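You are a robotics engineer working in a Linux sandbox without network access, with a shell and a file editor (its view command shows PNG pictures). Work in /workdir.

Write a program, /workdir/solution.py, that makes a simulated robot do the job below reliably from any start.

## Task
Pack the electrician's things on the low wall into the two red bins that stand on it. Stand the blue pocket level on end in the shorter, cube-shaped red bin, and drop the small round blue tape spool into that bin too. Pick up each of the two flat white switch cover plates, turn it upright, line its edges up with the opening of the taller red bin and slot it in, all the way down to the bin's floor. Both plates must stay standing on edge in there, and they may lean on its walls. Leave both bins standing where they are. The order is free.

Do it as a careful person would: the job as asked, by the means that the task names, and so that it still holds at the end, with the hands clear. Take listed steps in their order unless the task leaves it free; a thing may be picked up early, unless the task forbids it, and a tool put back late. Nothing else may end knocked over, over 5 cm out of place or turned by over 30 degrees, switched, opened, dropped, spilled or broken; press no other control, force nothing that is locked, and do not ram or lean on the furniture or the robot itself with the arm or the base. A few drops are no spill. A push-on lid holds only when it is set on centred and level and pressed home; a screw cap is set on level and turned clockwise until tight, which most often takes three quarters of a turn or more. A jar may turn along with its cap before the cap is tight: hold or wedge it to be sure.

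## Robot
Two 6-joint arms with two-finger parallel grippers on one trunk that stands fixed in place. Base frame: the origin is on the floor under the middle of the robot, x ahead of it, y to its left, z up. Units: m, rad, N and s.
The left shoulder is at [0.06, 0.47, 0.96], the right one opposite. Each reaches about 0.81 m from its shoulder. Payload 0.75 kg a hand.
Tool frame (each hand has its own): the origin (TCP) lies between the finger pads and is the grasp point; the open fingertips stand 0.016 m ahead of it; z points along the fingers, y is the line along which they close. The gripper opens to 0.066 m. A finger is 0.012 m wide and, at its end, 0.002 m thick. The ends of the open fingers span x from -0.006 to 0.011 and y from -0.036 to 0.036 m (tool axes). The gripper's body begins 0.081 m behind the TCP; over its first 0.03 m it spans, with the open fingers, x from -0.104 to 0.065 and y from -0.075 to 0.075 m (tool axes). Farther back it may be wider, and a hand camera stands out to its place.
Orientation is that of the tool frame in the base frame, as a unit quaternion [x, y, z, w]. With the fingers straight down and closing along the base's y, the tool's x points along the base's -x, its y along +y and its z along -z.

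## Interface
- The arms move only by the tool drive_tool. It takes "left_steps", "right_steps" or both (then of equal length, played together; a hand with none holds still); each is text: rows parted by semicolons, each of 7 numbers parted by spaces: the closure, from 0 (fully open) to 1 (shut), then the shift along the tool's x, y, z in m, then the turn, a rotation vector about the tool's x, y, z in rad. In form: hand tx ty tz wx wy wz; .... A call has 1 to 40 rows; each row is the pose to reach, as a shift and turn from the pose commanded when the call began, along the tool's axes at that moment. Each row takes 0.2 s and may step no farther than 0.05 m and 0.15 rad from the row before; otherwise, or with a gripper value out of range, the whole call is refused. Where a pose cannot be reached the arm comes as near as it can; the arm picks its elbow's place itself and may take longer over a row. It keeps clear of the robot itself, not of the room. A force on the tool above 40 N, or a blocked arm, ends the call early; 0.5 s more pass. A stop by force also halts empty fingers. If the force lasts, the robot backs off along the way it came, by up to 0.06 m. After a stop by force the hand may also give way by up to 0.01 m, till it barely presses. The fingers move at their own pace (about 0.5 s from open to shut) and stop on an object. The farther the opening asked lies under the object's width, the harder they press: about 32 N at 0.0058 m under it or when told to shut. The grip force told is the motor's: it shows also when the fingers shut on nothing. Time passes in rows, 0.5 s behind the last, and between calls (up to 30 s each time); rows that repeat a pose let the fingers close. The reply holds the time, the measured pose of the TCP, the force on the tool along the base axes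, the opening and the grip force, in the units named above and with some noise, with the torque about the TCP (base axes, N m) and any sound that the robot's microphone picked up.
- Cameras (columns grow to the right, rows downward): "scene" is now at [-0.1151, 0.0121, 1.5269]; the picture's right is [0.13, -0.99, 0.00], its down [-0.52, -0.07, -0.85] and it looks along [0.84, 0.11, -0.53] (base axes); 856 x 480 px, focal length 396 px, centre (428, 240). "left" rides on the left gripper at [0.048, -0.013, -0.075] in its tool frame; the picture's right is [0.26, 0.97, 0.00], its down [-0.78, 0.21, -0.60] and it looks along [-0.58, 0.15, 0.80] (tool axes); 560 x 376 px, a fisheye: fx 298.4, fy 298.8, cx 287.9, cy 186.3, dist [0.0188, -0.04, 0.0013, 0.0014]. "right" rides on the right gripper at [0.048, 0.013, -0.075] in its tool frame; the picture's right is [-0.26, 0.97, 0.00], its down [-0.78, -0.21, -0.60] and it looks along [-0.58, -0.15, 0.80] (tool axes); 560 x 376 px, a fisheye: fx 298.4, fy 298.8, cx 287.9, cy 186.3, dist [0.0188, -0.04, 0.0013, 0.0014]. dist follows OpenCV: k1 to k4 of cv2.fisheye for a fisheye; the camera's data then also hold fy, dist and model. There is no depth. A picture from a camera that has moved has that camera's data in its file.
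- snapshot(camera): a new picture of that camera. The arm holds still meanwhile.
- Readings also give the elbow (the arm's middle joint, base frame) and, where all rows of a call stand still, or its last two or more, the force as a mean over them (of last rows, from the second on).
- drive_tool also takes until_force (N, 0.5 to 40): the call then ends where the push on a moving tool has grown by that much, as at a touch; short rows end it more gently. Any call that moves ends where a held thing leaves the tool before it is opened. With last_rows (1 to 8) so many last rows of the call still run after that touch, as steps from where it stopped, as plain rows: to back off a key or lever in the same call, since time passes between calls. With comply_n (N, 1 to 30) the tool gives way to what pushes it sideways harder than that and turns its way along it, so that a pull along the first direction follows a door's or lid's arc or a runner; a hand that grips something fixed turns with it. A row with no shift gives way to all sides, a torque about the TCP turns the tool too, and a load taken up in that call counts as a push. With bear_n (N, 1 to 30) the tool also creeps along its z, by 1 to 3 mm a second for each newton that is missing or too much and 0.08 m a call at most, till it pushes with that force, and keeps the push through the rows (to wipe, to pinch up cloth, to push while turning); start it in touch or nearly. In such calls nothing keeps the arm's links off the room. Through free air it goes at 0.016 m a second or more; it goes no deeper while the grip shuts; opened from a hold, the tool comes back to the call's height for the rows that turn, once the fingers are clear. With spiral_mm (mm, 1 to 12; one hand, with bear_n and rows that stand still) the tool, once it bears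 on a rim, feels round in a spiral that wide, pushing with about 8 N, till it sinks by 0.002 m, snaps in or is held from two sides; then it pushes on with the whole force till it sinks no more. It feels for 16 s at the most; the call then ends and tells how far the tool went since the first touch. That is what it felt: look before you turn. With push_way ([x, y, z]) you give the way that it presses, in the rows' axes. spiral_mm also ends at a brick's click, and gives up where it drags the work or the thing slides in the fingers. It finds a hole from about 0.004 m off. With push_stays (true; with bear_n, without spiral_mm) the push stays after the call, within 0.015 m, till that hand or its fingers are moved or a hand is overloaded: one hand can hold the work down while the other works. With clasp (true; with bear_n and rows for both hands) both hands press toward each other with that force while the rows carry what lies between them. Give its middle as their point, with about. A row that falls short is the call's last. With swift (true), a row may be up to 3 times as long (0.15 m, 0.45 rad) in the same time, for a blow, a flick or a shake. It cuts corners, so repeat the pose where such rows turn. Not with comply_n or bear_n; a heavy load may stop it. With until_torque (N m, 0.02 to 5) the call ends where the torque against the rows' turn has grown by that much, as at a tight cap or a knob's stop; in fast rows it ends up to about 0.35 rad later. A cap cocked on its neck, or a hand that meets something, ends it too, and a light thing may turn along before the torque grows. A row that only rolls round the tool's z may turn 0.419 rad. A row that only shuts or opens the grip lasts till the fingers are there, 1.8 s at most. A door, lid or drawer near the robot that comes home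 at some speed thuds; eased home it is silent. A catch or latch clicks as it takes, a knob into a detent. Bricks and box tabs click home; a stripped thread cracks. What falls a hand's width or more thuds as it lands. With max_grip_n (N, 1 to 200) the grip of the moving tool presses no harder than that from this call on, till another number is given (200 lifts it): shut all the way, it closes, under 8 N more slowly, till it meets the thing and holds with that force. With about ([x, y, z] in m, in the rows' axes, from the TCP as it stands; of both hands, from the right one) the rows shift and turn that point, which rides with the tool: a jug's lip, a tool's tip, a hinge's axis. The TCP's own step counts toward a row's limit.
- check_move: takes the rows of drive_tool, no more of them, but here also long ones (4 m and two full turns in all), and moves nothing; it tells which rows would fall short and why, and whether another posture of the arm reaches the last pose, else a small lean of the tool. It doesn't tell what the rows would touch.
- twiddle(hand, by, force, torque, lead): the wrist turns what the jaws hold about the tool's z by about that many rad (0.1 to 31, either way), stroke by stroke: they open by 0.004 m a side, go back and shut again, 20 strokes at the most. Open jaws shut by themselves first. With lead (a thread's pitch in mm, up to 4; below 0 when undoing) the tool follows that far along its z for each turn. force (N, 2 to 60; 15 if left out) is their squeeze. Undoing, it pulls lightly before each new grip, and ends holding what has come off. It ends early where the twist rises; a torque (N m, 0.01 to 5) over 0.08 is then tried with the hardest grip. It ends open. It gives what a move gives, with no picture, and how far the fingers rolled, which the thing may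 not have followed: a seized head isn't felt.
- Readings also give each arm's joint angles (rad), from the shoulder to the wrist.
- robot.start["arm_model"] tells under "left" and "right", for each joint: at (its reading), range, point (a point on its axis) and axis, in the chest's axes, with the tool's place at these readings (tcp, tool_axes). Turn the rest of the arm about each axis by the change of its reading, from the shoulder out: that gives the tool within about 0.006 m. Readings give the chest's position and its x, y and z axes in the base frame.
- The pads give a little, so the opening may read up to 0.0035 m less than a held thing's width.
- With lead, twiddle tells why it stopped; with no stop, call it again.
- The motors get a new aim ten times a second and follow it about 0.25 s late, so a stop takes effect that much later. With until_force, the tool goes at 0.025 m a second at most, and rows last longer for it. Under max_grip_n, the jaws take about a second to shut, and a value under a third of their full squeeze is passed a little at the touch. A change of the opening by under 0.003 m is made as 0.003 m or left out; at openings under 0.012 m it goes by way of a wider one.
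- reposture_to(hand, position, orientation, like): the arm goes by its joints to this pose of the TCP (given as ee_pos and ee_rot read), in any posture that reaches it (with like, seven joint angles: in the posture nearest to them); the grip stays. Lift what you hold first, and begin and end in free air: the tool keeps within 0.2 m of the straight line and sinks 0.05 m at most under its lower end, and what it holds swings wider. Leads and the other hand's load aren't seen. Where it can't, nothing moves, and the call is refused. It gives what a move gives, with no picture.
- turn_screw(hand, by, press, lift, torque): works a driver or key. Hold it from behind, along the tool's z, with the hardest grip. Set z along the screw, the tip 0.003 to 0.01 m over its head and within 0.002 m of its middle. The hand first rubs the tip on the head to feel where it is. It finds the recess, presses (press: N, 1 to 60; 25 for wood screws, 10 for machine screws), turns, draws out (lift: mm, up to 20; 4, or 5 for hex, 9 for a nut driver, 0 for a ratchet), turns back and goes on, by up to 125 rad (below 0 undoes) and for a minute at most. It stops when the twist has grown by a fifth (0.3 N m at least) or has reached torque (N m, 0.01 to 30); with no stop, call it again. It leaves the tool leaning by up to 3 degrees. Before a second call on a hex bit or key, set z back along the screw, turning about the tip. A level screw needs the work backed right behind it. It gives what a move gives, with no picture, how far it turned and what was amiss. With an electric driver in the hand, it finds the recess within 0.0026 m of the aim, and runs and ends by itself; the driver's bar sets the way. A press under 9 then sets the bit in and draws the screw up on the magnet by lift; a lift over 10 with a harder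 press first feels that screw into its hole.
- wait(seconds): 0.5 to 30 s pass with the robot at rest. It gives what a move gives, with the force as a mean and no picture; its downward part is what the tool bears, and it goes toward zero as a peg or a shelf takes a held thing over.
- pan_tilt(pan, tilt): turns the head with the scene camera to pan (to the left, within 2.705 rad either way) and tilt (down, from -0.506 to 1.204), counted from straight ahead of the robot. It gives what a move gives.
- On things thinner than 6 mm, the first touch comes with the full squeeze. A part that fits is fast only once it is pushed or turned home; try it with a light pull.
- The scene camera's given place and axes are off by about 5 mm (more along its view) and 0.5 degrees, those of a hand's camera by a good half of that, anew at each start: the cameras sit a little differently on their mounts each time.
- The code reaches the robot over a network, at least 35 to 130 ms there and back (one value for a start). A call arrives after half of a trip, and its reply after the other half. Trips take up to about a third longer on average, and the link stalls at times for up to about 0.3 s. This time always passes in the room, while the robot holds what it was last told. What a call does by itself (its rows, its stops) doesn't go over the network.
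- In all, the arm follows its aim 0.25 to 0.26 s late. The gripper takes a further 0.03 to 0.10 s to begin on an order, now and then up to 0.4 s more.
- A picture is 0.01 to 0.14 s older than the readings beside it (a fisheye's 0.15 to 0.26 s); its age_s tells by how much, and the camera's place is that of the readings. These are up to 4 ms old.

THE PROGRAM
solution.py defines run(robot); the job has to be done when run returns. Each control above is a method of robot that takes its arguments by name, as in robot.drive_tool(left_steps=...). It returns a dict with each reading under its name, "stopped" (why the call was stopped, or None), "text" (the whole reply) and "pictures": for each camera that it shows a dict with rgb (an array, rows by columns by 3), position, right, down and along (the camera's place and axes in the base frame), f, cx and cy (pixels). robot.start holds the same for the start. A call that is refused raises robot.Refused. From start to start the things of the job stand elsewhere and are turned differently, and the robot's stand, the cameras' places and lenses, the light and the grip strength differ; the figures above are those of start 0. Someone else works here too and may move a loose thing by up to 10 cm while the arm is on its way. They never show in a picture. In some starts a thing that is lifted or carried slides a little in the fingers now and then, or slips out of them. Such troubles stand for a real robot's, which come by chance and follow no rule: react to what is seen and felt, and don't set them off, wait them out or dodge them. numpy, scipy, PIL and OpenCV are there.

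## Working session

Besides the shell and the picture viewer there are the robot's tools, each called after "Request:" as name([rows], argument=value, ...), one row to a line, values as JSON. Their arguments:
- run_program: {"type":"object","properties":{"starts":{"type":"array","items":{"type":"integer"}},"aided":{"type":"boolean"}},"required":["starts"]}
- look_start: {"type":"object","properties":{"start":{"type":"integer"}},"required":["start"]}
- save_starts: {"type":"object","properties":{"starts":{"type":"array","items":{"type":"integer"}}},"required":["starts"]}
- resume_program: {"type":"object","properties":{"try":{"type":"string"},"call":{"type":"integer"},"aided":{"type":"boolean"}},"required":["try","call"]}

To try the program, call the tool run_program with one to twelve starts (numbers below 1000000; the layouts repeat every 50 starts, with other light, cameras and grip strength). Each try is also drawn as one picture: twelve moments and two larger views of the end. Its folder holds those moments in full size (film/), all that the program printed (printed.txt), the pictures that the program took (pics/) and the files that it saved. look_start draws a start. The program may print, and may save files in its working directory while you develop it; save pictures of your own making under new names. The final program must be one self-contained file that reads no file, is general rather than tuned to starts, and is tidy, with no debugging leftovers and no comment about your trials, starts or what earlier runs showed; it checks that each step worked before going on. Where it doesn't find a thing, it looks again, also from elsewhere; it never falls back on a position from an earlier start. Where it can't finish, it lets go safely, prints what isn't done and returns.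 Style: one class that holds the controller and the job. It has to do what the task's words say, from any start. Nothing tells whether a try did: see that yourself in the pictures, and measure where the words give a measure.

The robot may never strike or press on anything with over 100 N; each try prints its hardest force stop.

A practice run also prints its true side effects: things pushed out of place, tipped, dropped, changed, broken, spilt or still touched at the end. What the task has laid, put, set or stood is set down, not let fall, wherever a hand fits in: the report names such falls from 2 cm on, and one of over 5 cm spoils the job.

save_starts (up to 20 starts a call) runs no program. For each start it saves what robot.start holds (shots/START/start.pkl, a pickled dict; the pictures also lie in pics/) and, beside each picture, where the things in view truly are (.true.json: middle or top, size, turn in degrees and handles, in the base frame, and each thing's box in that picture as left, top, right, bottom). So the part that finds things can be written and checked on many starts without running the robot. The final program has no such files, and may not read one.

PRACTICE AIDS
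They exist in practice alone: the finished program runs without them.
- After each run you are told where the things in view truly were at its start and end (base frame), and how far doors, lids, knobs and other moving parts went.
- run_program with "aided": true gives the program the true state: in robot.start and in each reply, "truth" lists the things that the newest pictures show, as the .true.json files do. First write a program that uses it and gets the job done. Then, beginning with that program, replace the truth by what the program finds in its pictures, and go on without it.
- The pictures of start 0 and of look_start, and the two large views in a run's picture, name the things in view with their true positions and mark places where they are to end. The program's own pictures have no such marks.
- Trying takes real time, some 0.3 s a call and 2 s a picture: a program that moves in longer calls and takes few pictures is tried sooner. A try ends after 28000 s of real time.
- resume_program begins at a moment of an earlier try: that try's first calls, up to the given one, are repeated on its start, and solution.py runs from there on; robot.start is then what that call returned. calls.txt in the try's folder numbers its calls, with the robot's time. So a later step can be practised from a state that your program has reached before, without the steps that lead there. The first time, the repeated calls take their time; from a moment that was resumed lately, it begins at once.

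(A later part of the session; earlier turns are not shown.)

```bash
cd /workdir/dev; cat p2_ctrl.py
```

```text
class Packer:
    """The controller and the job."""

    MOUNT = {"scene": slice(0, 6), "left": slice(6, 12), "right": slice(12, 18)}
    JOINTS = {"left": slice(18, 24), "right": slice(24, 30)}
    NAMES = ("wall", "tall bin", "cube bin", "level", "spool", "first plate", "second plate")

    def __init__(self, robot):
        self.robot = robot
        self.reading = robot.start
        self.arms = {hand: self.read_arm(hand) for hand in HANDS}
        self.angles = {hand: self.read_joints(hand) for hand in HANDS}
        self.things = {name: Record(name=name, model=MODELS.get("plate" if "plate" in name else name),
                                    slot=slice(30 + 6 * k, 36 + 6 * k), pose=None, holder=None,
                                    packed=False, done=False, least=0.45, searches=0,
                                    missed=None, touched=False, was_at=None, lay_at=None, stand=None, inside=None)
                       for k, name in enumerate(self.NAMES)}
        self.wall, self.tall, self.cube, self.level, self.spool, *self.plates = self.things.values()
        spread = [0.005] * 3 + [0.6 * DEG] * 3 + ([0.002, 0.002, 0.004] + [0.35 * DEG] * 3) * 2
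        spread += [*JOINT_ERRORS] * 2 + [0] * 6 * len(self.things)
        self.state = np.zeros(len(spread))
        self.covariance = np.diag(np.square(spread))
        self.gains = {}
        self.span, self.clutter = (0.0, 0.0), []
        self.upset = False

    # ------------------------------------------------------------ the arms' geometry

    def read_arm(self, hand):
        model = self.robot.start["arm_model"][hand]
        shoulder, elbow, wrist = (np.array(model["point"][k]) for k in (1, 3, 5))
        upper, fore = elbow - shoulder, wrist - elbow
        limits, q = np.delete(np.array(model["range"]), 2, 0), np.delete(self.reading[f"{hand}_joint angles"], 2)
        return Record(shoulder=shoulder + np.round(self.reading["chest position"], 3),
                      upper=np.linalg.norm(upper), fore=np.linalg.norm(fore),
                      palm=np.linalg.norm(model["tcp"] - wrist),
                      crook=model["at"][3] - math.acos(unit(upper) @ unit(fore)),
                      sense=model["axis"][0][2], low=limits[:, 0] + 0.02, high=limits[:, 1] - 0.02,
                      aim=None, goal=q, ways=np.zeros(6), trim=np.zeros(6),
                      gap=FULL_GAP, calibrated_at=q, way_out=[], calibrated=False, side=1)

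    def read_joints(self, hand):
        """The joint readings, refined by the finer reading of the tool's position."""
        q = np.delete(self.reading[f"{hand}_joint angles"], 2)
        here = self.links(hand, q)[2][:3, 3]
        slope = np.array([self.links(hand, q + 1e-5 * way)[2][:3, 3] - here for way in np.eye(6)]).T * 1e5
        return q + np.linalg.pinv(slope, rcond=0.1) @ (self.reading[f"{hand}_ee_pos"] - here)

    def joints(self, hand):
        return self.angles[hand]

    def links(self, hand, q):
        """Poses of the upper arm, the forearm and the tool."""
        arm = self.arms[hand]
        upper = frame(arm.shoulder, Z * arm.sense * q[0]) @ spin(Y, q[1] + arm.crook)
        fore = upper @ frame(Z * arm.upper, Y * (q[2] - arm.crook))
        wrist = fore @ frame(Z * arm.fore, Z * arm.sense * q[3]) @ spin(Y, q[4])
        return upper, fore, wrist @ frame(Z * arm.palm, Z * arm.sense * q[5])

    def tool_at(self, hand, q, state=None):
        """Where the tool truly is when the joints read q."""
        return self.links(hand, q + (self.state if state is None else state)[self.JOINTS[hand]])[2]

    def tool(self, hand):
        return self.tool_at(hand, self.joints(hand))

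    def postures(self, hand, pose):
        """The joint readings that put the tool at a pose."""
        arm = self.arms[hand]
        wrist = pose[:3, 3] - pose[:3, 2] * arm.palm - arm.shoulder
        cosine = (wrist @ wrist - arm.upper ** 2 - arm.fore ** 2) / (2 * arm.upper * arm.fore)
        if not -0.99 < cosine < math.cos(0.12):
            return []
        bend, heading = math.acos(cosine), heading_of(wrist)
        lean = (math.atan2(math.hypot(wrist[0], wrist[1]), wrist[2])
                - math.atan2(arm.fore * math.sin(bend), arm.upper + arm.fore * cosine))
        rest = (spin(Z, heading) @ spin(Y, lean + bend))[:3, :3].T @ pose[:3, :3]
        found = []
        for flip in (1, -1):
            q = np.array([arm.sense * heading, lean - arm.crook, bend + arm.crook,
                          arm.sense * math.atan2(flip * rest[1, 2], flip * rest[0, 2]),
                          flip * math.acos(max(-1.0, min(1.0, rest[2, 2]))),
                          arm.sense * math.atan2(flip * rest[2, 1], -flip * rest[2, 0])])
            q -= self.state[self.JOINTS[hand]]
            if np.all(q > arm.low) and np.all(q < arm.high):
                found.append(q)
        return found

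    def posture(self, hand, pose, near):
        return min(self.postures(hand, pose), key=lambda q: np.abs(q - near).sum(), default=None)

    def trace(self, hand, poses, start):
        """Joint readings along a path from a posture, or None if the arm can't follow it."""
        path = [start]
        for pose in poses:
            q = self.posture(hand, pose, path[-1])
            if q is None or np.abs(q - path[-1]).max() > 0.7:
                return None
            path.append(q)
        return path[1:]

    def entry(self, hand, poses):
        """The easiest posture from which the arm can follow a path, with its cost, or None."""
        arm, path = self.arms[hand], subdivided(poses, 0.025, 0.2)
        traces = [self.trace(hand, path, q) for q in self.postures(hand, poses[0])]
        entries = [Record(q=trace[0], cost=max(self.strain(hand, q) for q in trace)) for trace in traces
                   if trace and all(q[2] > arm.crook + 0.3 and self.leeway(hand, q) > 0.05 for q in trace)]
        return min(entries, key=lambda entry: entry.cost, default=None)

    def leeway(self, hand, q):
        """How far the joints are from the ends of their ranges."""
        return min(np.min(q - self.arms[hand].low), np.min(self.arms[hand].high - q))

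    def strain(self, hand, q):
        """A cost for postures that are twisted, stretched or near the wrist's dead point."""
        return (0.0004 * abs(q[3]) + 0.0001 * abs(q[5]) + 0.01 * max(0, 0.3 - abs(q[4]))
                + 0.01 * max(0, 0.5 - q[2] + self.arms[hand].crook) + 0.01 * max(0, 0.29 - self.leeway(hand, q)))

    # ------------------------------------------------------------ what stands in the way

    def place(self, thing):
        return self.tool(thing.holder) @ thing.pose if thing.holder else thing.pose

    def held(self, hand):
        return next((thing for thing in self.things.values() if thing.holder == hand), None)

    def obstacles(self, *but, wall=True):
        bodies = [placed(thing.model.body, thing.pose) for thing in self.things.values()
                  if thing.pose is not None and not thing.holder and thing is not self.wall
                  and not any(thing is other for other in but)]
        if wall:
            bodies.append(placed(WALL, self.wall.pose))
        return joined(bodies + self.clutter)

    def fence_off(self):
        """Keeps the hands away from whatever stands on the wall beyond the job's things."""
        for thing in self.things.values():
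            if thing.model and thing.pose is not None and not thing.holder:
                along = placed(thing.model.body, thing.pose).points[:, 1]
                self.span = min(self.span[0], along.min()), max(self.span[1], along.max())
        near = self.wall.pose[0, 3]
        self.clutter = [solid(box((near - 0.01, end + side * start, WALL_TOP),
                                  (near + WALL_WIDTH + 0.01, end + side * 0.5, WALL_TOP + height)), 0.015)
                        for side, end in zip((-1, 1), self.span) for start, height in ((0.006, 0.075), (0.13, 0.35))]

    # ------------------------------------------------------------ moving

    def lag(self, hand, q, ways):
        """How far the joints come to rest beyond their aim, by weight and by friction."""
        upper, fore, tool = self.links(hand, q)
        out = unit(np.cross(upper[:3, 1], Z))
        wrist = tool[:3, 3] - tool[:3, 2] * self.arms[hand].palm
        elbow_out, wrist_out, tool_out = ((point - upper[:3, 3]) @ out for point in (fore[:3, 3], wrist, tool[:3, 3]))
        at_shoulder = 0.010 * elbow_out + 0.022 * wrist_out + 0.018 * tool_out + 0.005
        at_elbow = 0.008 * (wrist_out + tool_out - 2 * elbow_out)
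        sag = np.array([0, at_shoulder, at_elbow, 0, 0.02 * (tool_out - wrist_out), 0])
        return sag - ways * np.array([0.002, 0.68 * at_shoulder, 0.005, 0.003, 0.004, 0.005])

    def aim_for(self, hand, q):
        """The joint aims that bring the arm from its last goal to q."""
        arm = self.arms[hand]
        arm.ways = np.where(np.abs(q - arm.goal) > 0.001, np.sign(q - arm.goal), arm.ways)
        arm.goal = q
        return q + arm.trim - self.lag(hand, q, arm.ways)

    def order(self, control, **arguments):
        reply = getattr(self.robot, control)(**arguments)
        if "left_ee_pos" in reply:
            self.reading = reply
            self.angles = {hand: self.read_joints(hand) for hand in HANDS}
        return reply

    def drive(self, hand, aims, **options):
        """Sends tool poses as rows, with the opening last asked for."""
        arm = self.arms[hand]
        aims = subdivided([arm.aim] + aims, 0.045, 0.14)[1:]
        for k in range(0, len(aims), 40):
            steps = [inverse(arm.aim) @ aim for aim in aims[k:k + 40]]
            rows = [[1 - arm.gap / FULL_GAP, *step[:3, 3], *turn_of(step)] for step in steps]
            text = "; ".join(" ".join(f"{value:.5f}" for value in row) for row in rows)
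            reply = self.order("drive_tool", **{f"{hand}_steps": text}, **options)
            arm.aim = arm.aim @ steps[-1]
            if reply["stopped"]:
                self.lose_aim(hand)
                raise Setback(f"the {hand} arm was stopped: {reply['stopped']}")

    def lose_aim(self, hand):
        """After a stop the arm aims at about where it is."""
        arm = self.arms[hand]
        arm.goal, arm.ways, arm.trim = self.joints(hand), np.zeros(6), np.zeros(6)
        arm.aim = self.links(hand, arm.goal - self.lag(hand, arm.goal, arm.ways))[2]

    def follow(self, hand, poses, speed=0.08):
        """Moves the tool along straight lines through the poses."""
        arm = self.arms[hand]
        path = subdivided([self.tool_at(hand, arm.goal)] + poses, speed * 0.2, speed * 1.2)
        postures = self.trace(hand, [between(*path[:2], 0.3), *path[1:]], arm.goal)
        if postures is None:
            raise Setback(f"a path is out of the {hand} arm's reach")
        aims = [self.links(hand, self.aim_for(hand, q))[2] for q in postures]
        self.drive(hand, aims + aims[-1:])

    def settle(self, hand, tolerance=0.002):
        """Corrects the aim till the readings are at the goal."""
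        arm = self.arms[hand]
        for _ in range(3):
            q = self.joints(hand)
            distance, angle = apart(self.tool_at(hand, q), self.tool_at(hand, arm.goal))
            if distance < tolerance and angle < 8 * tolerance:
                return
            short = np.where(np.abs(arm.goal - q) > 0.002, arm.goal - q, 0)
            onward = short * arm.ways >= 0
            arm.trim = np.clip(arm.trim + np.where(onward, 0.8, 0.4) * short, -0.02, 0.02)
            arm.ways = np.where(onward | (np.abs(short) < 0.004), arm.ways, -arm.ways)
            self.drive(hand, [self.links(hand, self.aim_for(hand, arm.goal))[2]] * 2)

    def set_gap(self, hand, gap, **options):
        arm = self.arms[hand]
        arm.gap = gap
        self.drive(hand, [arm.aim] * 3, **options)

    def swing(self, hand, q, stride=0.9):
        """Moves by the joints, in stretches short enough to stay on the planned path.

        A shoulder that turns back has its friction taken up first, or the tool would dip as it sets off.
        """
        arm = self.arms[hand]
        start = arm.goal
        count = max(1, math.ceil(np.max(np.abs(q - start) * [1, 1, 1, 0.7, 1, 0.4]) / stride))
        arm.trim = np.zeros(6)
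        turns_back = arm.ways[1] > 0 and q[1] < start[1] - 0.03
        if turns_back:
            arm.ways[1] = -1
        for k in range(0 if turns_back else 1, count + 1):
            reached, stop = arm.goal, start + (q - start) * k / count
            aim = self.aim_for(hand, stop)
            pose = self.links(hand, aim)[2]
            try:
                reply = self.order("reposture_to", hand=hand, position=pose[:3, 3].tolist(),
                                   orientation=Rotation.from_matrix(pose[:3, :3]).as_quat().tolist(),
                                   like=np.insert(aim, 2, 0).tolist())
            except self.robot.Refused as refusal:
                arm.goal = reached
                if stride < 0.15:
                    raise Setback(f"the {hand} arm refused a move: {refusal}") from None
                self.swing(hand, stop, stride / 2.5)
                continue
            arm.aim = pose
            if reply["stopped"]:
                self.lose_aim(hand)
                raise Setback(f"the {hand} arm was stopped: {reply['stopped']}")

    def hops(self, hand, start, goal, point):
        """Ways from start to goal that keep a point of the tool, as seen from above, on the line between."""
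        arm = self.arms[hand]

        def spot(q):
            return carried(self.tool_at(hand, q), point)

        def bent(q, target):
            for _ in range(5):
                slope = np.array([spot(q + 1e-4 * way) - spot(q) for way in np.eye(6)[:3]]).T * 1e4
                q = q + np.r_[np.clip(np.linalg.pinv(slope, rcond=0.05) @ (target - spot(q)), -0.3, 0.3), 0, 0, 0]
                q = np.clip(q, np.maximum(arm.low, [-9, -9, arm.crook + 0.3, -9, -9, -9]), arm.high)
            return q

        a, b, found = spot(start), spot(goal), []
        shares = np.linspace(0, 1, max(5, math.ceil(np.abs(goal - start).max() / 0.6) + 2))[1:-1]
        rises = ((0, 2), (0, 1), (0, 0.5), (0.03, 0.5), (0.06, 0.5), (0.1, 0.5))
        for (up, power), (sets_off, arrives) in itertools.product(rises, ((0, 1), (0.3, 1), (0.2, 0.75))):
            targets = [a + (b - a) * [s, ramp(s, sets_off, arrives), s ** power] + Z * up * math.sin(math.pi * s) ** 0.5
                       for s in shares]
            found.append((0.05 * up + 0.002 * (2 - power),
                          [bent(start + (goal - start) * s, target) for s, target in zip(shares, targets)]))
        return found

    def route(self, hand, start, goal):
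        """Postures from start to goal between which the hand and its load stay clear."""
        obstacles, load = self.obstacles(), self.held(hand)
        model = hand_model(hand, round(max(self.arms[hand].gap, self.reading[f"{hand}_finger_gap"]) * 1000))
< truncated lines 281-385 >
...se[:3, 2] < math.cos(1.0)
        view.free = cv2.resize(1 - covered.reshape(grid.shape[:2]).astype(np.float32), (width, height))
        if self.wall.pose is not None:
            self.balance(view, pose)
        return view

    def balance(self, view, camera):
        along = camera[1, 3] * (view.camera != "scene") + np.linspace(-0.35, 0.35, 100)
        spots = carried(self.wall.pose, np.array([[x, y, 0] for x in (0.035, 0.06, 0.085) for y in along]))
        pixels = project(view.lens, camera, spots)[None]
        rgb = sampled(view.image, pixels)[sampled(view.free, pixels) > 0.99] + 1
        wood = rgb[(rgb[:, 0] > 1.25 * rgb[:, 2]) & (rgb[:, 0] < 1.45 * rgb[:, 1]) & (rgb[:, 1] > 25)]
        if len(wood) > 40 and camera[2, 3] > WALL_TOP + 0.08:
            self.gains[view.camera] = WOOD / np.median(wood, axis=0)
        view.image *= np.asarray(self.gains.get(view.camera, 1), np.float32)

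    def outline(self, view, camera, thing, pose, others):
        """The points of a thing's outline that the picture should show, with pixels and normals."""
        eye = camera[:3, 3]
        if thing is self.wall:
            edge = inverse(pose) @ [*eye, 1]
            along = edge[1] + np.tan(np.linspace(-1.2, 1.2, 80)) * math.hypot(edge[0], edge[2])
            points = carried(pose, np.outer(along[(np.abs(along) < 0.7) & (edge[0] < -0.012) & (edge[2] > 0)], Y))
            ways, inward = np.tile(Y, (len(points), 1)), X + Z
        else:
            parts = [silhouette(eye, carried(pose, skin), view.lens.focal[0]) for skin in skins_in(view, thing.model)]
            if len(parts) == 2:
                for k, (points, ways) in enumerate(list(parts)):
                    alone = np.isinf(first_hit(placed(thing.model.hulls[1 - k], pose), eye, unit(points - eye), 0.0004))
                    parts[k] = points[alone], ways[alone]
            points, ways = (np.vstack(part) for part in zip(*parts))
            inward = pose[:3, 3] - points
        pixels = project(view.lens, camera, points)
        normals = unit(project(view.lens, camera, points + ways * 1e-4) - pixels)[:, ::-1] * [1, -1]
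        normals *= -np.sign(np.sum(normals * (project(view.lens, camera, points + inward * 1e-3) - pixels), 1))[:, None]
        shown = (points - eye) @ camera[:3, 2] > 0.02
        if thing.model is MODELS["plate"] and not thing.holder:
            shown &= unit(eye - pose[:3, 3])[2] > 0.35
        if shown.any():
            shown &= sampled(view.free, pixels[:, None] + normals[:, None] * [[-3], [3]]).min(1) > 0.99
            for body in others:
                hit = first_hit(body, eye, unit(points - eye), 0.001)
                shown &= hit > np.linalg.norm(points - eye, axis=1) - 0.004
        return points[shown], pixels[shown], normals[shown]

    def fit(self, view, only=None):
        """Fits the outlines to a picture; gives the new state and how well each thing matches."""
        known = [thing for thing in self.things.values() if thing.pose is not None]
        values, vectors = np.linalg.eigh(self.covariance)
        root = (vectors * np.sqrt(np.maximum(values, 0)))[:, values > 1e-12]
        before = np.array(self.poses_in(view, self.state))
        steps = [np.array(self.poses_in(view, self.state + 1e-3 * way)) @ np.linalg.inv(before) for way in root.T]
        twists = np.array([np.column_stack([s[:, :3, 3], s[:, [2, 0, 1], [1, 2, 0]]]) for s in steps]).T * 1e3
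        amounts, dropped = np.zeros(root.shape[1]), set()
        for stage, widest in enumerate((45, 30, 20, 12, 7, 4, 3, 3)):
            camera, *poses = self.poses_in(view, self.state + root @ amounts)
            bodies = [thing.model and placed(thing.model.body, pose) for thing, pose in zip(known, poses)]
            if camera[2, 3] < WALL_TOP + 0.01:
                bodies[0] = placed(WALL, poses[0])
            slopes, misses, weights, noises, reaches, report = [], [], [], [], [], {}
            for k, (thing, pose) in enumerate(zip(known, poses)):
                if not any(thing is other for other in only) if only else thing.packed and thing is not self.level:
                    continue
                others = [body for j, body in enumerate(bodies) if j != k and body
                          and (j * k == 0 or apart(pose, poses[j])[0] < 0.4)]
                points, pixels, normals = self.outline(view, camera, thing, pose, others)
                report[thing.name] = Record(match=0.0, worst=0.0, shown=0, pixels=pixels, found=pixels[:0])
                if len(points) < 4:
                    continue
                pull = np.column_stack([np.sum((project(view.lens, camera, points + 1e-5 * axis) - pixels) * normals, 1)
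                                        for axis in (X, Y, Z)]) * 1e5
                slope = np.hstack([pull, np.cross(points, pull)]) @ (twists[:, k + 1] - twists[:, 0])
                reach = round(np.clip(2.5 * np.linalg.norm(slope, axis=1).max() + 2, 3, widest))
                miss, plain, lit = find_edges(view, pixels, normals, thing.model.colour if thing.model else "wall", reach)
                noise = np.hypot(0.45, 0.0005 * np.linalg.norm(pull, axis=1))
                good = plain > 0.3
                report[thing.name] = verdict(good * np.exp(-0.5 * (miss / (1.5 * noise)) ** 2), lit | good, unit(pull) @ pose[:3, :2])
                report[thing.name].pixels, report[thing.name].found = pixels, (pixels + normals * miss[:, None])[good]
                if stage == 6 and report[thing.name].match < 0.3:
                    dropped.add(thing.name)
                if thing.name not in dropped:
                    slopes.append(slope[good])
                    misses.append(miss[good] + slope[good] @ amounts)
                    weights.append(plain[good] * min(0.35, 16 / len(points)))
                    noises.append(noise[good])
                    reaches.append(np.full(good.sum(), reach))
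            information = np.eye(len(amounts))
            if not slopes:
                amounts = 0 * amounts
                break
            slope, miss, weight, noise, reach = map(np.concatenate, (slopes, misses, weights, noises, reaches))
            for narrowing in (2, 4, 6, 8):
                scale = np.maximum(reach / narrowing, noise)
                trust = weight / scale ** 2 / (1 + ((miss - slope @ amounts) / (2 * scale)) ** 2) ** 2
                information = np.eye(len(amounts)) + slope.T @ (slope * trust[:, None])
                amounts = np.linalg.solve(information, slope.T @ (trust * miss))
        return Record(state=self.state + root @ amounts, covariance=root @ np.linalg.solve(information, root.T),
                      report=report, surprise=amounts @ amounts)

    def absorb(self, view):
        """Takes what a picture tells into the filter."""
        for hand, arm in self.arms.items():
            moved = min(1.0, np.abs(view.joints[hand] - arm.calibrated_at).max())
            self.blur(self.JOINTS[hand], np.array([0.05, 0.08, 0.1, 0.2, 0.2, 0.2]) * DEG * math.sqrt(moved))
            arm.calibrated_at = view.joints[hand]
        result = self.fit(view)
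        self.state, self.covariance = result.state, result.covariance
        for thing in (thing for thing in self.things.values() if thing.pose is not None):
            thing.pose = self.corrected(thing, self.state)
            self.state[thing.slot] = 0
            if thing.packed and thing is not self.level and self.tall.pose is not None:
                thing.pose = self.tall.pose @ thing.inside
            elif thing is not self.wall and not thing.holder:
                self.doubt(thing, 0.0003, 0.2 * DEG)
        return view

    def sight_fingers(self, hand):
        """Finds how a hand's camera sits on its mount, from where it shows the open fingers."""
        view, slot = self.take(hand), self.MOUNT[hand]
        view.free[:] = 1
        points, ways = [], []
        for side, k in itertools.product((-1, 1), (0, 2, 3)):
            a, b = (FINGER_OUTLINE[k:k + 2] + Y * self.reading[f"{hand}_finger_gap"] / 2) * [1, side, 1]
            points += list(np.linspace(a, b, 12)[1:-1])
            ways += [side * unit(a - b)] * 10
        points, ways = np.array(points), np.array(ways)

        def pixels_at(error, shift=0.0):
            return project(view.lens, view.mount @ frame(error[:3], error[3:]), points + shift * ways)

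        error, prior = np.zeros(6), np.linalg.inv(self.covariance[slot, slot])
        for reach in (25, 20, 12, 8, 5, 3):
            pixels = pixels_at(error)
            normals = unit(pixels_at(error, 1e-4) - pixels)[:, ::-1] * [1, -1]
            miss, plain, _ = find_edges(view, pixels, normals, "dark", reach)
            slope = np.array([np.sum((pixels_at(error + 1e-6 * way) - pixels) * normals, 1) for way in np.eye(6)]).T * 1e6
            miss += slope @ error
            for scale in (reach, reach / 3, reach / 5):
                trust = 0.2 * (plain > 0.2) / scale ** 2 / (1 + ((miss - slope @ error) / scale) ** 2) ** 2
                information = prior + slope.T @ (slope * trust[:, None])
                error = np.linalg.solve(information, slope.T @ (trust * miss))
        if np.mean((plain > 0.2) & (np.abs(miss - slope @ error) < 1)) > 0.7:
            self.state[slot], self.covariance[slot, slot] = error, np.linalg.inv(information)

    def look(self, camera):
        return self.absorb(self.take(camera))

    def trial(self, view, thing, pose, spread):
        """Starts a thing afresh at a pose; tells how well the picture bears that out, and the pose fitted."""
        self.put(thing, pose, spread, thing.holder)
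        result = self.fit(view, [thing])
        seen = result.report[thing.name]
        seen.score = seen.match * seen.shown / (seen.shown + 10) - 0.002 * result.surprise
        seen.pose = self.corrected(thing, result.state)
        return seen

    def choose(self, view, thing, poses, spread):
        """Starts a thing afresh at whichever of some poses the picture bears out best."""
        best = max((self.trial(view, thing, pose, spread) for pose in poses), key=lambda trial: trial.score)
        self.put(thing, best.pose, spread, thing.holder)
        return best

    # ------------------------------------------------------------ finding things

    def find_wall(self, view):
        """The wall's near edge, where its white face meets its darker top."""
        camera = self.poses_in(view, self.state)[0]
        xs, ys = np.arange(0.35, 0.8, 0.002), np.linspace(-0.4, 0.4, 81)
        spots = np.array([[x, y, WALL_TOP] for x in xs for y in ys])
        bright = np.median(sampled(view.image, project(view.lens, camera, spots).reshape(len(xs), -1, 2)).sum(-1), 1)
        edge = xs[np.argmin(gaussian_filter1d(bright, 1.5, order=1))]
        self.put(self.wall, frame((edge, 0, WALL_TOP)), [0.008, 0, 0, 0, 0, 0])
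        self.balance(view, camera)

    def sightings(self, view, model):
        """Poses on the wall at which a model covers a blot of its colour, best first."""
        camera = self.poses_in(view, self.state)[0]
        likely = likeness(model.colour, view.image)
        if model.colour == "pale":
            likely *= ramp(view.image.sum(-1), 270, 360)
        middle, height = self.wall.pose[0, 3] + WALL_WIDTH / 2, WALL_TOP + model.size[2] / 2
        yaws = [0] if model is MODELS["spool"] else np.arange(0, 90 if model is MODELS["cube bin"] else 180, 10) * DEG
        found = []
        for y, yaw in itertools.product(np.arange(-0.75, 0.76, 0.05), yaws):
            pose = frame((middle, y, height), Z * yaw)
            sight = carried(inverse(camera), pose[:3, 3])
            if unit(sight)[2] < 0.65:
                continue
            outline = project(view.lens, camera, carried(pose, np.vstack(skins_in(view, model))))
            scores, shifts = blot_match(likely, outline, 22 if view.camera == "scene" else 50)
            if scores.max() < 0.4:
                continue
            rays = rays_of(view.lens, camera, project(view.lens, camera, pose[None, :3, 3]) + shifts)
            spots = camera[:3, 3] + rays * (height - camera[2, 3]) / rays[:, 2:]
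            scores[(np.abs(spots[:, 0] - middle) > WALL_WIDTH / 2) | (np.abs(spots[:, 1] - y) > 0.028)] = 0
            k = np.argmax(scores)
            score = scores[k]
            if model.colour == "pale":
                slot = carried(frame(spots[k], Z * yaw), np.outer([-0.007, 0, 0.007], X))
                score += 0.15 * (1 - sampled(likely, project(view.lens, camera, slot)[None]).mean()) - 0.1
            if score > 0.4:
                found.append((score, frame(spots[k], Z * yaw)))
        return sorted(found, key=lambda pair: -pair[0])

    def offers(self, view, thing, spread):
        """A thing's likeliest places in a picture, each with a score."""
        spots, found = [], []
        for score, pose in self.sightings(view, thing.model):
            if len(spots) < 5 and all(apart(pose, other)[0] > 0.025 for _, other in spots):
                spots.append((score, pose))
        spots += [(0.4, other.was_at) for other in self.loose() if other.model is thing.model and other.was_at is not None]
        for (score, pose), turn in itertools.product(spots, (0, 90 * DEG) if thing is self.tall else (0,)):
            trial = self.trial(view, thing, pose @ spin(Z, turn), spread)
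            if trial.score > (0.35 if score > 0.4 else 0.5):
                found.append((trial.score + score, trial.pose))
        thing.pose = None
        return found

    def taken(self, thing, pose):
        """Whether a place belongs to another thing that looks like this one."""
        body = placed(thing.model.body, pose)
        return any(apart(pose, other.pose)[0] < {"red": 0.08, "pale": 0.06, "blue": 0.03}[thing.model.colour]
                   or thing.model.colour == "blue" and clearance(body, placed(other.model.body, other.pose)) < -0.004
                   for other in self.things.values()
                   if other.model and other.model.colour == thing.model.colour and other.pose is not None
                   and not other.holder)

    def find(self, view, wanted):
        """Finds things anew in a picture; gives those that aren't there."""
        spread = [0.007, 0.005, 0, 0, 0, 5 * DEG]
        for thing in wanted:
            thing.pose = thing.holder = None
        for colour in ("red", "blue", "pale"):
            group = [thing for thing in wanted if thing.model.colour == colour]
            kinds = {id(thing.model): thing for thing in group}
            offers = {kind: self.offers(view, thing, spread) for kind, thing in kinds.items()}
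            ranked = [(*offer, thing) for thing in group for offer in offers[id(thing.model)]]
            for _, pose, thing in sorted(ranked, key=lambda offer: -offer[0]):
                if thing.pose is None and not self.taken(thing, pose):
                    self.put(thing, pose, spread)
        self.absorb(view)
        return [thing for thing in wanted if thing.pose is None]
```

```bash
cd /workdir/dev; sed -n 278,390p p2_ctrl.py
```

```text
        """Postures from start to goal between which the hand and its load stay clear."""
        obstacles, load = self.obstacles(), self.held(hand)
        model = hand_model(hand, round(max(self.arms[hand].gap, self.reading[f"{hand}_finger_gap"]) * 1000))
        if load:
            model = joined([model, placed(load.model.body, load.pose)])

        def room_at(q):
            return clearance(placed(model, self.tool_at(hand, q)), obstacles, 0.04)

        def detours(q):
            shifts = ((0, 0.05), (0, 0.1), (0, 0.16), (0.06, 0.03), (0.06, 0.1), (0.13, 0.06), (0.2, 0.15))
            moved = [(back, up, self.posture(hand, frame((-back, 0, up)) @ self.tool_at(hand, q), q))
                     for back, up in shifts]
            return [(0.02 * up + 0.04 * back, via) for back, up, via in moved if via is not None]

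        @lru_cache(maxsize=None)
        def stretch(a, b):
            a, b = np.array(a), np.array(b)
            count = math.ceil(np.abs(b - a) @ [0.6, 0.6, 0.5, 0.2, 0.3, 0.12] / 0.04) + 2
            return min(room_at(q) for q in np.linspace(a, b, count))

        def rate(vias, _):
            stops = [tuple(q) for q in (start, *vias, goal)]
            return Record(stops=[*vias, goal], clearance=min(map(stretch, stops, stops[1:])))

        first, middle, last = detours(start), detours((start + goal) / 2), detours(goal)
        candidates = [(0, [])] + [(cost, [via]) for cost, via in first + middle + last]
        candidates += [(a + b, [one, two]) for (a, one), (b, two) in itertools.product(first, last)]
        if load and np.abs(goal - start).max() > 0.25:
            candidates = [(cost + 0.012, vias) for cost, vias in candidates] + self.hops(hand, start, goal, load.pose[:3, 3])
        enough = min(0.035, room_at(start), room_at(goal))
        best = best_of(candidates, rate, enough, min(0.012, enough - 0.004))
        if not best:
            raise Setback(f"no clear way for the {hand} arm")
        return best.stops

    def travel(self, hand, q):
        for stop in self.route(hand, self.arms[hand].goal, q):
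            self.swing(hand, stop)

    def parking(self, hand):
        y = self.arms[hand].shoulder[1]
        return self.postures(hand, frame((0.27, y + math.copysign(0.08, y), 1.16)) @ pointing(0, 0))[0]

    # ------------------------------------------------------------ the filter

    def put(self, thing, pose, spread, holder=None):
        """Starts a thing's estimate afresh, in the base frame or in that of the hand that holds it."""
        thing.pose, thing.holder = pose, holder
        self.covariance[thing.slot] = self.covariance[:, thing.slot] = 0
        self.blur(thing.slot, spread)

    def blur(self, slot, spread):
        self.covariance[slot, slot] += np.diag(np.square(spread))

    def doubt(self, thing, shift, turn):
        """Allows that a thing on the wall has slid and turned."""
        self.blur(thing.slot, [shift, shift, 0, 0, 0, turn])

    def distrust(self, hand):
        """Has an arm calibrated anew, from other viewpoints."""
        slot, arm = self.JOINTS[hand], self.arms[hand]
        self.covariance[slot] = self.covariance[:, slot] = 0
        self.blur(slot, JOINT_ERRORS)
        self.blur(self.MOUNT["scene"], [0.002] * 3 + [0.2 * DEG] * 3)
        for thing in self.loose():
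            self.doubt(thing, 0.003, 2 * DEG)
        arm.calibrated, arm.side = False, -arm.side

    @staticmethod
    def corrected(thing, state):
        """A thing's pose with its part of a state; held things turn about the grip."""
        error = state[thing.slot]
        pivot = np.zeros(3) if thing.holder else thing.pose[:3, 3]
        return frame(pivot + error[:3], error[3:]) @ frame(-pivot) @ thing.pose

    def poses_in(self, view, state):
        """The camera's pose and the things' poses that a state stands for."""
        tools = {hand: self.tool_at(hand, view.joints[hand], state) for hand in HANDS}
        mount = state[self.MOUNT[view.camera]]
        camera = tools.get(view.camera, np.eye(4)) @ view.mount @ frame(mount[:3], mount[3:])
        return [camera] + [tools.get(thing.holder, np.eye(4)) @ self.corrected(thing, state)
                           for thing in self.things.values() if thing.pose is not None]

    def take(self, camera):
        """A new picture, in colours set by the wall's wood, with the robot's own parts masked."""
        self.order("wait", seconds=0.5)
        picture = self.order("snapshot", camera=camera)["pictures"][camera]
        told = frame(picture["position"])
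        told[:3, :3] = Rotation.from_matrix(np.array([picture[k] for k in ("right", "down", "along")]).T).as_matrix()
        joints = {hand: self.joints(hand) for hand in HANDS}
        lens = Record(focal=np.array([picture["f"], picture.get("fy", picture["f"])]),
                      centre=np.array([picture["cx"], picture["cy"]]) - 0.5, dist=picture.get("dist"))
        mount = told if camera == "scene" else inverse(self.links(camera, joints[camera])[2]) @ told
        view = Record(camera=camera, lens=lens, mount=mount, joints=joints, image=picture["rgb"].astype(np.float32))
        pose = self.poses_in(view, self.state)[0]
        height, width = view.image.shape[:2]
        grid = np.dstack(np.meshgrid(np.arange(1.5, width, 4), np.arange(1.5, height, 4)))
        rays = rays_of(lens, pose, grid.reshape(-1, 2))
        covered = np.zeros(len(rays), bool)
        for hand in HANDS:
            upper, fore, tool = self.links(hand, joints[hand] + self.state[self.JOINTS[hand]])
            parts = [placed(fingers_model(round(self.reading[f"{hand}_finger_gap"] * 1000)), tool)]
            if hand != camera:
                parts += [placed(palm_model(hand), tool), placed(LINK, fore), placed(LINK, upper)]
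            covered |= np.isfinite(first_hit(joined(parts), pose[:3, 3], rays, 0.003 if hand == camera else 0.005))
        if lens.dist is not None:
            covered |= rays @ pose[:3, 2] < math.cos(1.0)
        view.free = cv2.resize(1 - covered.reshape(grid.shape[:2]).astype(np.float32), (width, height))
        if self.wall.pose is not None:
            self.balance(view, pose)
        return view
```

```bash
cd /workdir/dev; cat p3_job.py
```

```text
    # ------------------------------------------------------------ planning

    def passage(self, hand, poses, gap, obstacles, needed, **notes):
        """Rates a path of the hand by its clearance and by the strain of the arm."""
        if not all(self.postures(hand, pose) for pose in poses):
            return None
        space = room(hand_model(hand, round(gap * 1000)), poses[::-1], obstacles, needed)
        entry = space > needed and self.entry(hand, poses)
        return entry and Record(hand=hand, poses=poses, gap=gap, clearance=space, q=entry.q, cost=entry.cost, **notes)

    def viewpoint(self, hand, target, slant, distance, swerve=0):
        """A posture whose camera looks down at a point from about that slant and distance."""
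        obstacles, heading = self.obstacles(), heading_of(target - self.arms[hand].shoulder)
        model = hand_model(hand, round(FULL_GAP * 1000))

        def rate(choice, needed):
            turned, slanted, roll, away = choice
            pose = (frame(target) @ pointing(heading + turned * DEG, slanted * DEG, roll * DEG)
                    @ frame(-Z * away, Y * 25 * DEG) @ frame(-CAMERA))
            entry = self.entry(hand, [pose])
            return entry and Record(q=entry.q, cost=entry.cost, clearance=room(model, [pose], obstacles, limit=0.05))

        best = best_of(choices(costs((swerve - 25, swerve, swerve + 25), 0.0002, swerve),
                               costs(range(slant, slant + 50, 8), 0.0005, slant),
                               costs((0, -90, 90, -150, 150), 0.00001),
                               costs((distance - 0.03, distance, distance + 0.04), 0.1, distance)), rate, 0.05, 0.02)
        if not best:
            raise Setback(f"the {hand} hand finds no place to look from")
        return best.q

    def toward(self, hand, pose):
        """The level direction from a shoulder to a pose."""
        return unit((pose[:3, 3] - self.arms[hand].shoulder) * [1, 1, 0])

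    def stand_off(self, hand, pose, shift):
        """A shifted tool pose that leans toward the robot as far as the arm's reach needs."""
        back, arm = np.cross(self.toward(hand, pose), Z), self.arms[hand]
        for lean in range(0, 21, 4):
            moved = frame(pose[:3, 3] + shift, back * lean * DEG) @ frame(-pose[:3, 3]) @ pose
            if np.linalg.norm(moved[:3, 3] - moved[:3, 2] * arm.palm - arm.shoulder) < 0.965 * (arm.upper + arm.fore):
                break
        return moved

    def plan_standing(self, hand, grip):
        """How to lower the level, held like this, into a far corner of the cube bin."""
        obstacles, (length, width, thick) = self.obstacles(self.level), self.level.model.size
        floor = self.cube.pose @ frame(Z * (BIN_FLOOR - self.cube.model.size[2] / 2))
        half = self.cube.model.size[0] / 2 - 0.005 - BIN_WALL - 0.005
        corners = {corner: 0.004 * (1 - unit(floor[:3, :2] @ corner) @ self.toward(hand, self.cube.pose))
                   for corner in itertools.product((-1, 1), repeat=2)}

        def rate(choice, needed):
            corner, turn = choice
            foot = np.abs(spin(Z, turn * DEG)[:2, :2]) @ [width / 2, thick / 2]
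            stand = frame((*(corner * (half - foot)), length / 2 + BIN_FLOOR - self.cube.model.size[2] / 2)) @ hanging(turn * DEG)
            path = [frame(Z * height) @ stand for height in (0.11, 0.07, 0.03, 0)]
            poses = [self.cube.pose @ pose @ inverse(grip) for pose in path]
            return self.passage(hand, poses + [poses[-1] @ frame(-Z * 0.06)], width + 0.02, obstacles, needed, path=path)

        return best_of(choices(corners, {turn: 0.003 * (turn % 90 > 0) for turn in range(0, 360, 30)}), rate, 0.012, 0.003)

    def plan_level(self, hand):
        """A grip across the level, toward the end that will be its top."""
        obstacles = self.obstacles(self.level, wall=False)
        wall = placed(WALL, frame(-Z * 0.008) @ self.wall.pose)
        obstacles, standing = joined([obstacles, wall]), {}

        def rate(choice, needed):
            end, cant, up, tilt, roll = choice
            hold = frame((-up, 0, 0.0002 * abs(cant) - 0.003)) @ pointing(0, tilt * DEG, roll * DEG) @ frame(-FINGERTIP)
            canted = spin(Z, end * DEG) @ spin(X, cant * DEG)
            grasp = self.level.pose @ canted @ hold
            pick = self.passage(hand, [self.stand_off(hand, grasp, -0.06 * grasp[:3, 2]), grasp], FULL_GAP, obstacles,
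                                needed, end=spin(Z, end * DEG), hold=spin(X, cant * DEG) @ hold)
            if pick and choice[2:] not in standing:
                standing[choice[2:]] = self.plan_standing(hand, inverse(hold))
            if pick and standing[choice[2:]]:
                pick.cost += 0.012 - standing[choice[2:]].score
                return pick
            return None

        return best_of(choices({0: 0, 180: 0}, costs((0, -6, 6, -12, 12), 0.0003),
                               costs((0.015, 0.025, 0.035, 0.045, 0.06), 0.1, 0.025),
                               costs((0, 15, 30, 45), 0.00005, 30), {0: 0, 180: 0.003}), rate, 0.012, 0.003)

    def plan_hoist(self, hand):
        """How to raise the level till it has room to turn: flat and along the wall, where it would stay if it fell."""
        arm, grip, obstacles = self.arms[hand], self.level.pose, self.obstacles()
        body = joined([hand_model(hand, 32), placed(self.level.model.body, grip)])
        start = self.tool_at(hand, arm.goal)
        middle = carried(start, grip[:3, 3])
        askew = wrapped(math.pi / 2 - heading_of(start[:3, :3] @ grip[:3, 0]), math.pi)
        aside = self.wall.pose[0, 3] + WALL_WIDTH / 2 - middle[0]
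        rise = WALL_TOP + self.cube.model.size[2] + 0.04 - middle[2]

        def rate(choice, _):
            along, *shares = choice
            lined_up = [frame(middle + X * aside * share + Y * along, Z * askew * share) @ frame(-middle) @ start
                        for share in shares]
            poses = [self.stand_off(hand, pose, Z * rise * part) for pose, part in zip(lined_up, (0.25, 1))]
            path = subdivided([start, *poses], 0.016, 0.1)[1:]
            return self.trace(hand, path, arm.goal) and Record(poses=poses, clearance=room(body, path, obstacles))

        return best_of(choices(costs((0, -0.02, 0.02), 0.03), costs((1, 0.5, 0), 0.002, 1), costs((1, 0.7, 0.4, 0), 0.006, 1)),
                       rate, 0.012, 0.003)

    def plan_spool(self, hand, lying, least=0.003):
        """A grip across the middle of the spool's upper flange, with the spool lying at a pose."""
        wall = placed(WALL, frame(-Z * 0.009) @ self.wall.pose)
        obstacles = joined([self.obstacles(self.spool, wall=False), wall])
        heading = heading_of(lying[:3, 3] - self.arms[hand].shoulder)

        def rate(choice, needed):
            swerve, tilt = choice
            grasp = (frame(lying[:3, 3] - Z * 0.001, Z * (heading + swerve * DEG))
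                     @ frame(X * 0.007 * math.tan(tilt * DEG)) @ pointing(0, tilt * DEG) @ frame(-FINGERTIP))
            return self.passage(hand, [self.stand_off(hand, grasp, -0.05 * grasp[:3, 2]), grasp], FULL_GAP, obstacles, needed,
                                end=np.eye(4), hold=inverse(lying) @ grasp)

        return best_of(choices(costs(range(-75, 76, 15), 0.00003), costs((0, 10, 20, 30, 38, 45), 0.00008, 10)),
                       rate, 0.01, least)

    def plan_laying(self, hand, insets, alongs, for_other=False):
        """How to lay the load flat on the wall, at the best of some places; if asked, within the other hand's reach."""
        load, things = self.held(hand), self.obstacles(wall=False)
        obstacles = joined([things, placed(WALL, frame(-Z * 0.009) @ self.wall.pose)])
        gap = min(FULL_GAP, self.reading[f"{hand}_finger_gap"] + 0.025)

        def rate(choice, needed):
            inset, along, swerve = choice
            spot = (self.wall.pose[0, 3] + inset, along, WALL_TOP + load.model.size[2] / 2)
            lying = frame(spot, Z * swerve * DEG) @ frame(turn=turn_of(load.lay_at))
            down = lying @ inverse(load.pose)
            poses = [self.stand_off(hand, down, Z * 0.04), down, self.stand_off(hand, down, -0.045 * down[:3, 2])]
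            plan = self.passage(hand, poses, gap, obstacles, needed,
                                path=[inverse(self.wall.pose) @ pose @ load.pose for pose in poses[:2]])
            pickup = plan and (self.plan_spool(other_hand(hand), frame(spot), needed) if for_other else plan)
            if pickup:
                plan.clearance = min(plan.clearance, pickup.clearance, room(load.model.body, [lying], things))
                plan.cost += pickup.cost
            return pickup and plan

        return best_of(choices(insets, alongs, costs(range(-45, 46, 15), 0.00002)), rate, 0.008, 0.002)

    def plan_drop(self, hand):
        """How to bring the spool as far down into the cube bin as the fingers fit, beside the level."""
        obstacles, grip = self.obstacles(), self.spool.pose
        held_tilt = math.acos(min(1.0, abs(grip[2, 2]))) / DEG
        rim = self.cube.pose[:3, 3] + Z * self.cube.model.size[2] / 2
        away = unit((rim - self.level.pose[:3, 3]) * [1, 1, 0]) if self.level.packed else np.zeros(3)
        heading = heading_of(self.toward(hand, self.cube.pose))

        def rate(choice, needed):
            swerve, tilt, aside, depth = choice
            spot = rim + away * aside - Z * depth
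            turn = pointing(heading + swerve * DEG, tilt * DEG)
            poses = [frame(spot + Z * up - turn[:3, :3] @ grip[:3, 3]) @ turn for up in (depth + 0.035, 0.015, 0)]
            plan = self.passage(hand, poses, 0.06, obstacles, needed, path=[inverse(self.cube.pose) @ pose @ grip for pose in poses])
            if plan:
                fall = [frame(spot), frame((*spot[:2], WALL_TOP + 0.03))]
                plan.clearance = min(plan.clearance, room(self.spool.model.body, fall, obstacles) + 0.002)
            return plan

        return best_of(choices(costs(range(-60, 61, 15), 0.00001), costs((0, 10, 20, 30, 40), 0.00004, held_tilt),
                               costs((0.004, 0.009, 0.014, 0.019), 0.05, 0.014),
                               costs((0.03, 0.022, 0.014, 0.006, -0.002, -0.012), 0.15, 0.03)), rate, 0.006, 0.002)

    @staticmethod
    def plate_holds():
        """The tool on a plate's end, turned in its plane and with the camera looking along it; each with a cost.

        A grip beyond the middle lets the fingers deeper into the bin, one before it lengthens the reach.
        """
        holds = []
        for angle, beyond, depth, cost in ((0, 0, 0.015, 0), (15, 0.008, 0.015, 0.0003), (30, 0.016, 0.015, 0.0006),
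                                           (45, 0.024, 0.015, 0.0009), (60, 0.024, 0.015, 0.0012), (55, 0, 0.013, 0.002),
                                           (55, -0.018, 0.012, 0.003), (70, -0.018, 0.012, 0.004)):
            tip = frame((depth - MODELS["plate"].size[0] / 2, beyond, 0))
            holds.append((cost, tip @ pointing(angle * DEG, math.pi / 2, math.pi / 2) @ frame(-FINGERTIP)))
        return holds

    def slotted(self, turn, aside, lean, height=0.0, along=0.0):
        """A plate on edge in the tall bin, in the bin's frame: turned, set aside, leaning and raised."""
        foot = frame(Z * (BIN_FLOOR - self.tall.model.size[2] / 2), Z * turn) @ frame((along, aside, 0), -X * lean)
        return foot @ frame(Z * (height + MODELS["plate"].size[0] / 2)) @ hanging(0)

    def plan_slotting(self, hand, plate, holds):
        """How to lower a plate into the tall bin, for the best of some holds (each with its cost).

        The plate is let go leaning to one side, so that it comes to rest on that wall and leaves
        room for the other. Its foot would skid if it stood far from that wall, or askew.
        On the way in it may lean toward the robot, as far as the reach needs.
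        """
        tall, length = self.tall, plate.model.size[0]
        depth = tall.model.size[2] - BIN_FLOOR
        back = tall.pose[:3, :3].T @ np.cross(self.toward(hand, tall.pose), Z)
        obstacles, walls = self.obstacles(plate), placed(tall.model.body, tall.pose)
        first = next((other for other in self.plates if other.packed), None)
        taken = [placed(solid(first.model.skins[0] * [1, 1.3, 1]), first.pose)] if first else []
        landing = 0.03 if first and slant_of(first.pose) > 30 * DEG else 0.009

        def tipped(stand, height, tip):
            pose = frame(Z * 0.035 * math.sin(tip)) @ self.slotted(*stand, height)
            pivot = carried(pose, X * (length - np.clip(depth - height, 0, length)) / 2)
            return frame(pivot, back * tip) @ frame(-pivot) @ pose

        def plate_room(pose):
            """The room round the plate; deep in the bin the tapered walls and the first plate may guide it."""
            body = placed(plate.model.body, tall.pose @ pose)
            guided = 0.0035 * ramp(pose[2, 3], 0.06, 0.01)
            return min([clearance(body, walls, 0.02) + guided] + [clearance(body, other, 0.02) + 0.0025 for other in taken])

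        def way_in(hold, stand, drop, tip, needed):
            heights = [depth + 0.014, *np.linspace(depth - 0.012, drop, 5)]
            path = [tipped(stand, height, tip * DEG * min(1.0, (height - drop) / (depth - drop)) ** 1.7) for height in heights]
            plan = self.passage(hand, [tall.pose @ pose @ hold for pose in path], 0.013, obstacles, needed,
                                path=path, hold=hold, stand=stand, choice=(np.round(stand, 3), drop, tip))
            if plan:
                plan.clearance = min(plan.clearance, *map(plate_room, path[:-1]))
                plan.cost += tip * 0.00003
            return plan

        @lru_cache(maxsize=None)
        def foot_room(stand):
            return plate_room(self.slotted(*stand, landing))

        def rate(choice, needed):
            (turn, aside, side), k, lean, drop = choice
            hold, plans = holds[k][1], []
            stands = [(turn, aside - side * step, side * lean * DEG) for step in ((0,) if first else (0.009, 0))]
            for stand in stands:
                last = tall.pose @ self.slotted(*stand, drop) @ hold
                space = foot_room(stand) > needed and self.postures(hand, last) and room(hand_model(hand, 13), [last], obstacles)
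                if not space or space <= needed:
                    return None
            for stand in stands:
                plans.append(best_of([(tip * 0.00003, tip) for tip in (0, 8, 16, 24, 32)],
                                     partial(way_in, hold, stand, drop), 0.005, needed))
                if not plans[-1]:
                    return None
            plans[-1].clearance = min([plan.clearance for plan in plans] + [foot_room(stand) for stand in stands])
            return plans[-1]

        asides, leans = {0.004: 0.0003, 0.002: 0, 0: 0.002, -0.002: 0.005}, {5: 0.004, 6.5: 0.0008, 8: 0, 10: 0.0002}
        if first:
            asides = {aside: -0.2 * aside + 0.5 * max(0, -0.011 - aside) for aside in np.arange(-0.034, 0.013, 0.002)}
            leans = {5: 0.0015, 6.5: 0.0004, 8: 0, 12: 0.0004, 16: 0.0008}
        places = {}
        for quarters, side, aside in itertools.product(range(4), (-1, 1), asides):
            turn, narrow = quarters * math.pi / 2, quarters % 2
            foot = side * (aside + narrow * (tall.model.size[0] - tall.model.size[1]) / 2)
            forward = spin(Z, turn)[:3, 0] @ np.cross(Z, back) > -0.5
            if forward and foot_room((turn, foot, side * 5 * DEG)) > 0.0015:
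                places[turn, foot, side] = asides[aside] + 0.005 * narrow
        drops = {0.001: 0, 0.006: 0.0004, 0.011: 0.001, 0.016: 0.002, 0.023: 0.005, 0.03: 0.007, 0.038: 0.01, 0.044: 0.016}
        return best_of(choices(places, {k: cost for k, (cost, _) in enumerate(holds)}, leans,
                               {drop: cost for drop, cost in drops.items() if drop > landing - 0.01}), rate, 0.005, 0.0015)

    def beside_bin(self, hand, slotting, headings):
        """A posture like the first one of a slotting, but low over the wall beside the bin, at the best of some headings."""
        start, obstacles = slotting.poses[0], self.obstacles()
        middle = inverse(slotting.hold)[:3, 3]

        def rate(choice, _):
            away, height, heading = choice
            spot = (self.wall.pose[0, 3] + WALL_WIDTH / 2, self.tall.pose[1, 3] - away, WALL_TOP + height)
            turn = (heading - 90) * DEG - heading_of(start[:3, 1])
            pose = frame(spot, Z * turn) @ frame(turn=turn_of(start)) @ frame(-middle)
            q = self.posture(hand, pose, slotting.q)
            return q is not None and Record(q=q, clearance=room(hand_model(hand, 13), [pose], obstacles, limit=0.04),
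                                            cost=0.002 * np.abs(q - slotting.q)[3:].sum() + self.strain(hand, q))

        best = best_of(choices(costs((0.15, 0.18, 0.21), 0.1, 0.21), costs((0.105, 0.14, 0.2), 0.1, 0.105), headings),
                       rate, 0.04, 0.01)
        if not best:
            raise Setback(f"the {hand} hand finds no room beside the tall bin")
        return best.q

    def plan_pickup(self, hand, plate, lying, hold, needed=0.004):
        """How to pinch a plate, lying at a pose, by an end that stands out over the wall's edge."""
        obstacles, plans = self.obstacles(plate), []
        for end in (spin(Z, 0), spin(Z, math.pi), spin(X, math.pi), spin(Y, math.pi)):
            grasp = frame(Z * 0.001) @ lying @ end @ hold
            if grasp[0, 2] > 0.4 and grasp[0, 3] < self.wall.pose[0, 3]:
                before = grasp @ frame(-Z * 0.045)
                plans.append(self.passage(hand, [frame(Z * 0.04) @ before, before, grasp], 0.036, obstacles, needed,
                                          end=end, hold=hold))
        return max(filter(None, plans), key=lambda plan: min(plan.clearance, 0.008) - plan.cost, default=None)

    def plan_stroke(self, hand, plate, start, finish, needed=0.002):
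        """How to set both fingertips on a plate to slide it from one pose to another."""
        obstacles, turn = self.obstacles(plate, wall=False), apart(start, finish)[1]
        half = plate.model.size / 2

        def rate(choice, needed):
            skew, gap, along, flip, tilt = choice
            touch = frame((along, 0, half[2]), Z * (skew + flip) * DEG)
            if np.any(np.abs(carried(touch, np.outer((-gap / 2, gap / 2), Y))[:, :2]) > half[:2] - 0.009):
                return None
            hold = touch @ pointing(0, tilt * DEG) @ frame(-FINGERTIP - X * 0.005 * (tilt > 0))
            poses = [between(start, finish, share) @ hold for share in (0, 0.5, 1)]
            above = [self.stand_off(hand, pose, Z * 0.04) for pose in poses[::2]]
            return self.passage(hand, [above[0], *poses, above[1]], gap, obstacles, needed, hold=hold)

        return best_of(choices(costs((90, 70, 110, 50, 130, 25, 155, 0), 0.00002, 90), {FULL_GAP: 0, 0.044: 0.001 + 0.004 * turn},
                               costs((0, -0.012, 0.012, -0.025, 0.025), 0.1), {0: 0, 180: 0},
                               costs((0, 15, 30, 42), 0.00005)), rate, 0.01, needed)

    def plan_sliding(self, hand, plate, hold):
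        """The first of the strokes that bring a plate to where it can be pinched."""
        obstacles, start = self.obstacles(plate, wall=False), plate.pose
        yaw, (x, y, z) = heading_of(start[:3, 0]), start[:3, 3]
        cramped = min(0.0, clearance(placed(plate.model.body, start), obstacles) - 0.005)

        @lru_cache(maxsize=None)
        def pickup(inset, shift, heading):
            return self.plan_pickup(hand, plate, frame((self.wall.pose[0, 3] + inset, y + shift, z), Z * heading * DEG), hold)

        @lru_cache(maxsize=None)
        def stroke(a, b):
            return self.plan_stroke(hand, plate, frame((*a[:2], z), Z * a[2]), frame((*b[:2], z), Z * b[2]))

        def rate(choice, needed):
            inset, shift, heading, way, shift_first = choice
            turn = wrapped(heading * DEG - yaw, math.pi)
            turn -= way * math.copysign(math.pi, turn)
            goal = np.array([self.wall.pose[0, 3] + inset, y + shift, yaw + turn])
            stops = [np.array([x, y, yaw])] + [np.array([(x + goal[0]) / 2, y + shift, yaw])] * shift_first
            stops += list(np.linspace(stops[-1], goal, math.ceil(abs(turn) / (42 * DEG) + 1e-6) + 1)[1:])
            poses = [frame((*stop[:2], z), Z * stop[2]) for stop in stops]
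            plan = pickup(inset, shift, heading)
            if not plan or plan.clearance <= needed:
                return None
            sweep = room(plate.model.body, subdivided(poses, 0.012, 0.15)[1:], obstacles, limit=0.01)
            space = min(plan.clearance, 0.0075 + (sweep - cramped / 2) / 2)
            strokes = []
            for a, b in zip(stops, stops[1:]):
                strokes.append(space > needed and stroke(tuple(a.round(4)), tuple(b.round(4))))
                if not strokes[-1]:
                    return None
                space = min(space, strokes[-1].clearance)
            return Record(**{**vars(strokes[0]), "clearance": space, "cost": plan.cost}, finish=poses[1])

        candidates = choices({0.026: 0, 0.022: 0.0007, 0.018: 0.002}, costs((0, -0.008, 0.008, -0.016, 0.016, -0.03, 0.03, -0.05, 0.05), 0.03),
                             {heading: 0 for heading in range(-50, 51, 10)}, {0: 0, 1: 0}, {0: 0, 1: 0.001})
        turns = {(heading, way): abs(way * math.pi - abs(wrapped(heading * DEG - yaw, math.pi)))
                 for heading in range(-50, 51, 10) for way in (0, 1)}
        return best_of([(cost + 0.0015 * turns[choice[2:4]], choice) for cost, choice in candidates], rate, 0.01, 0.003)
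```

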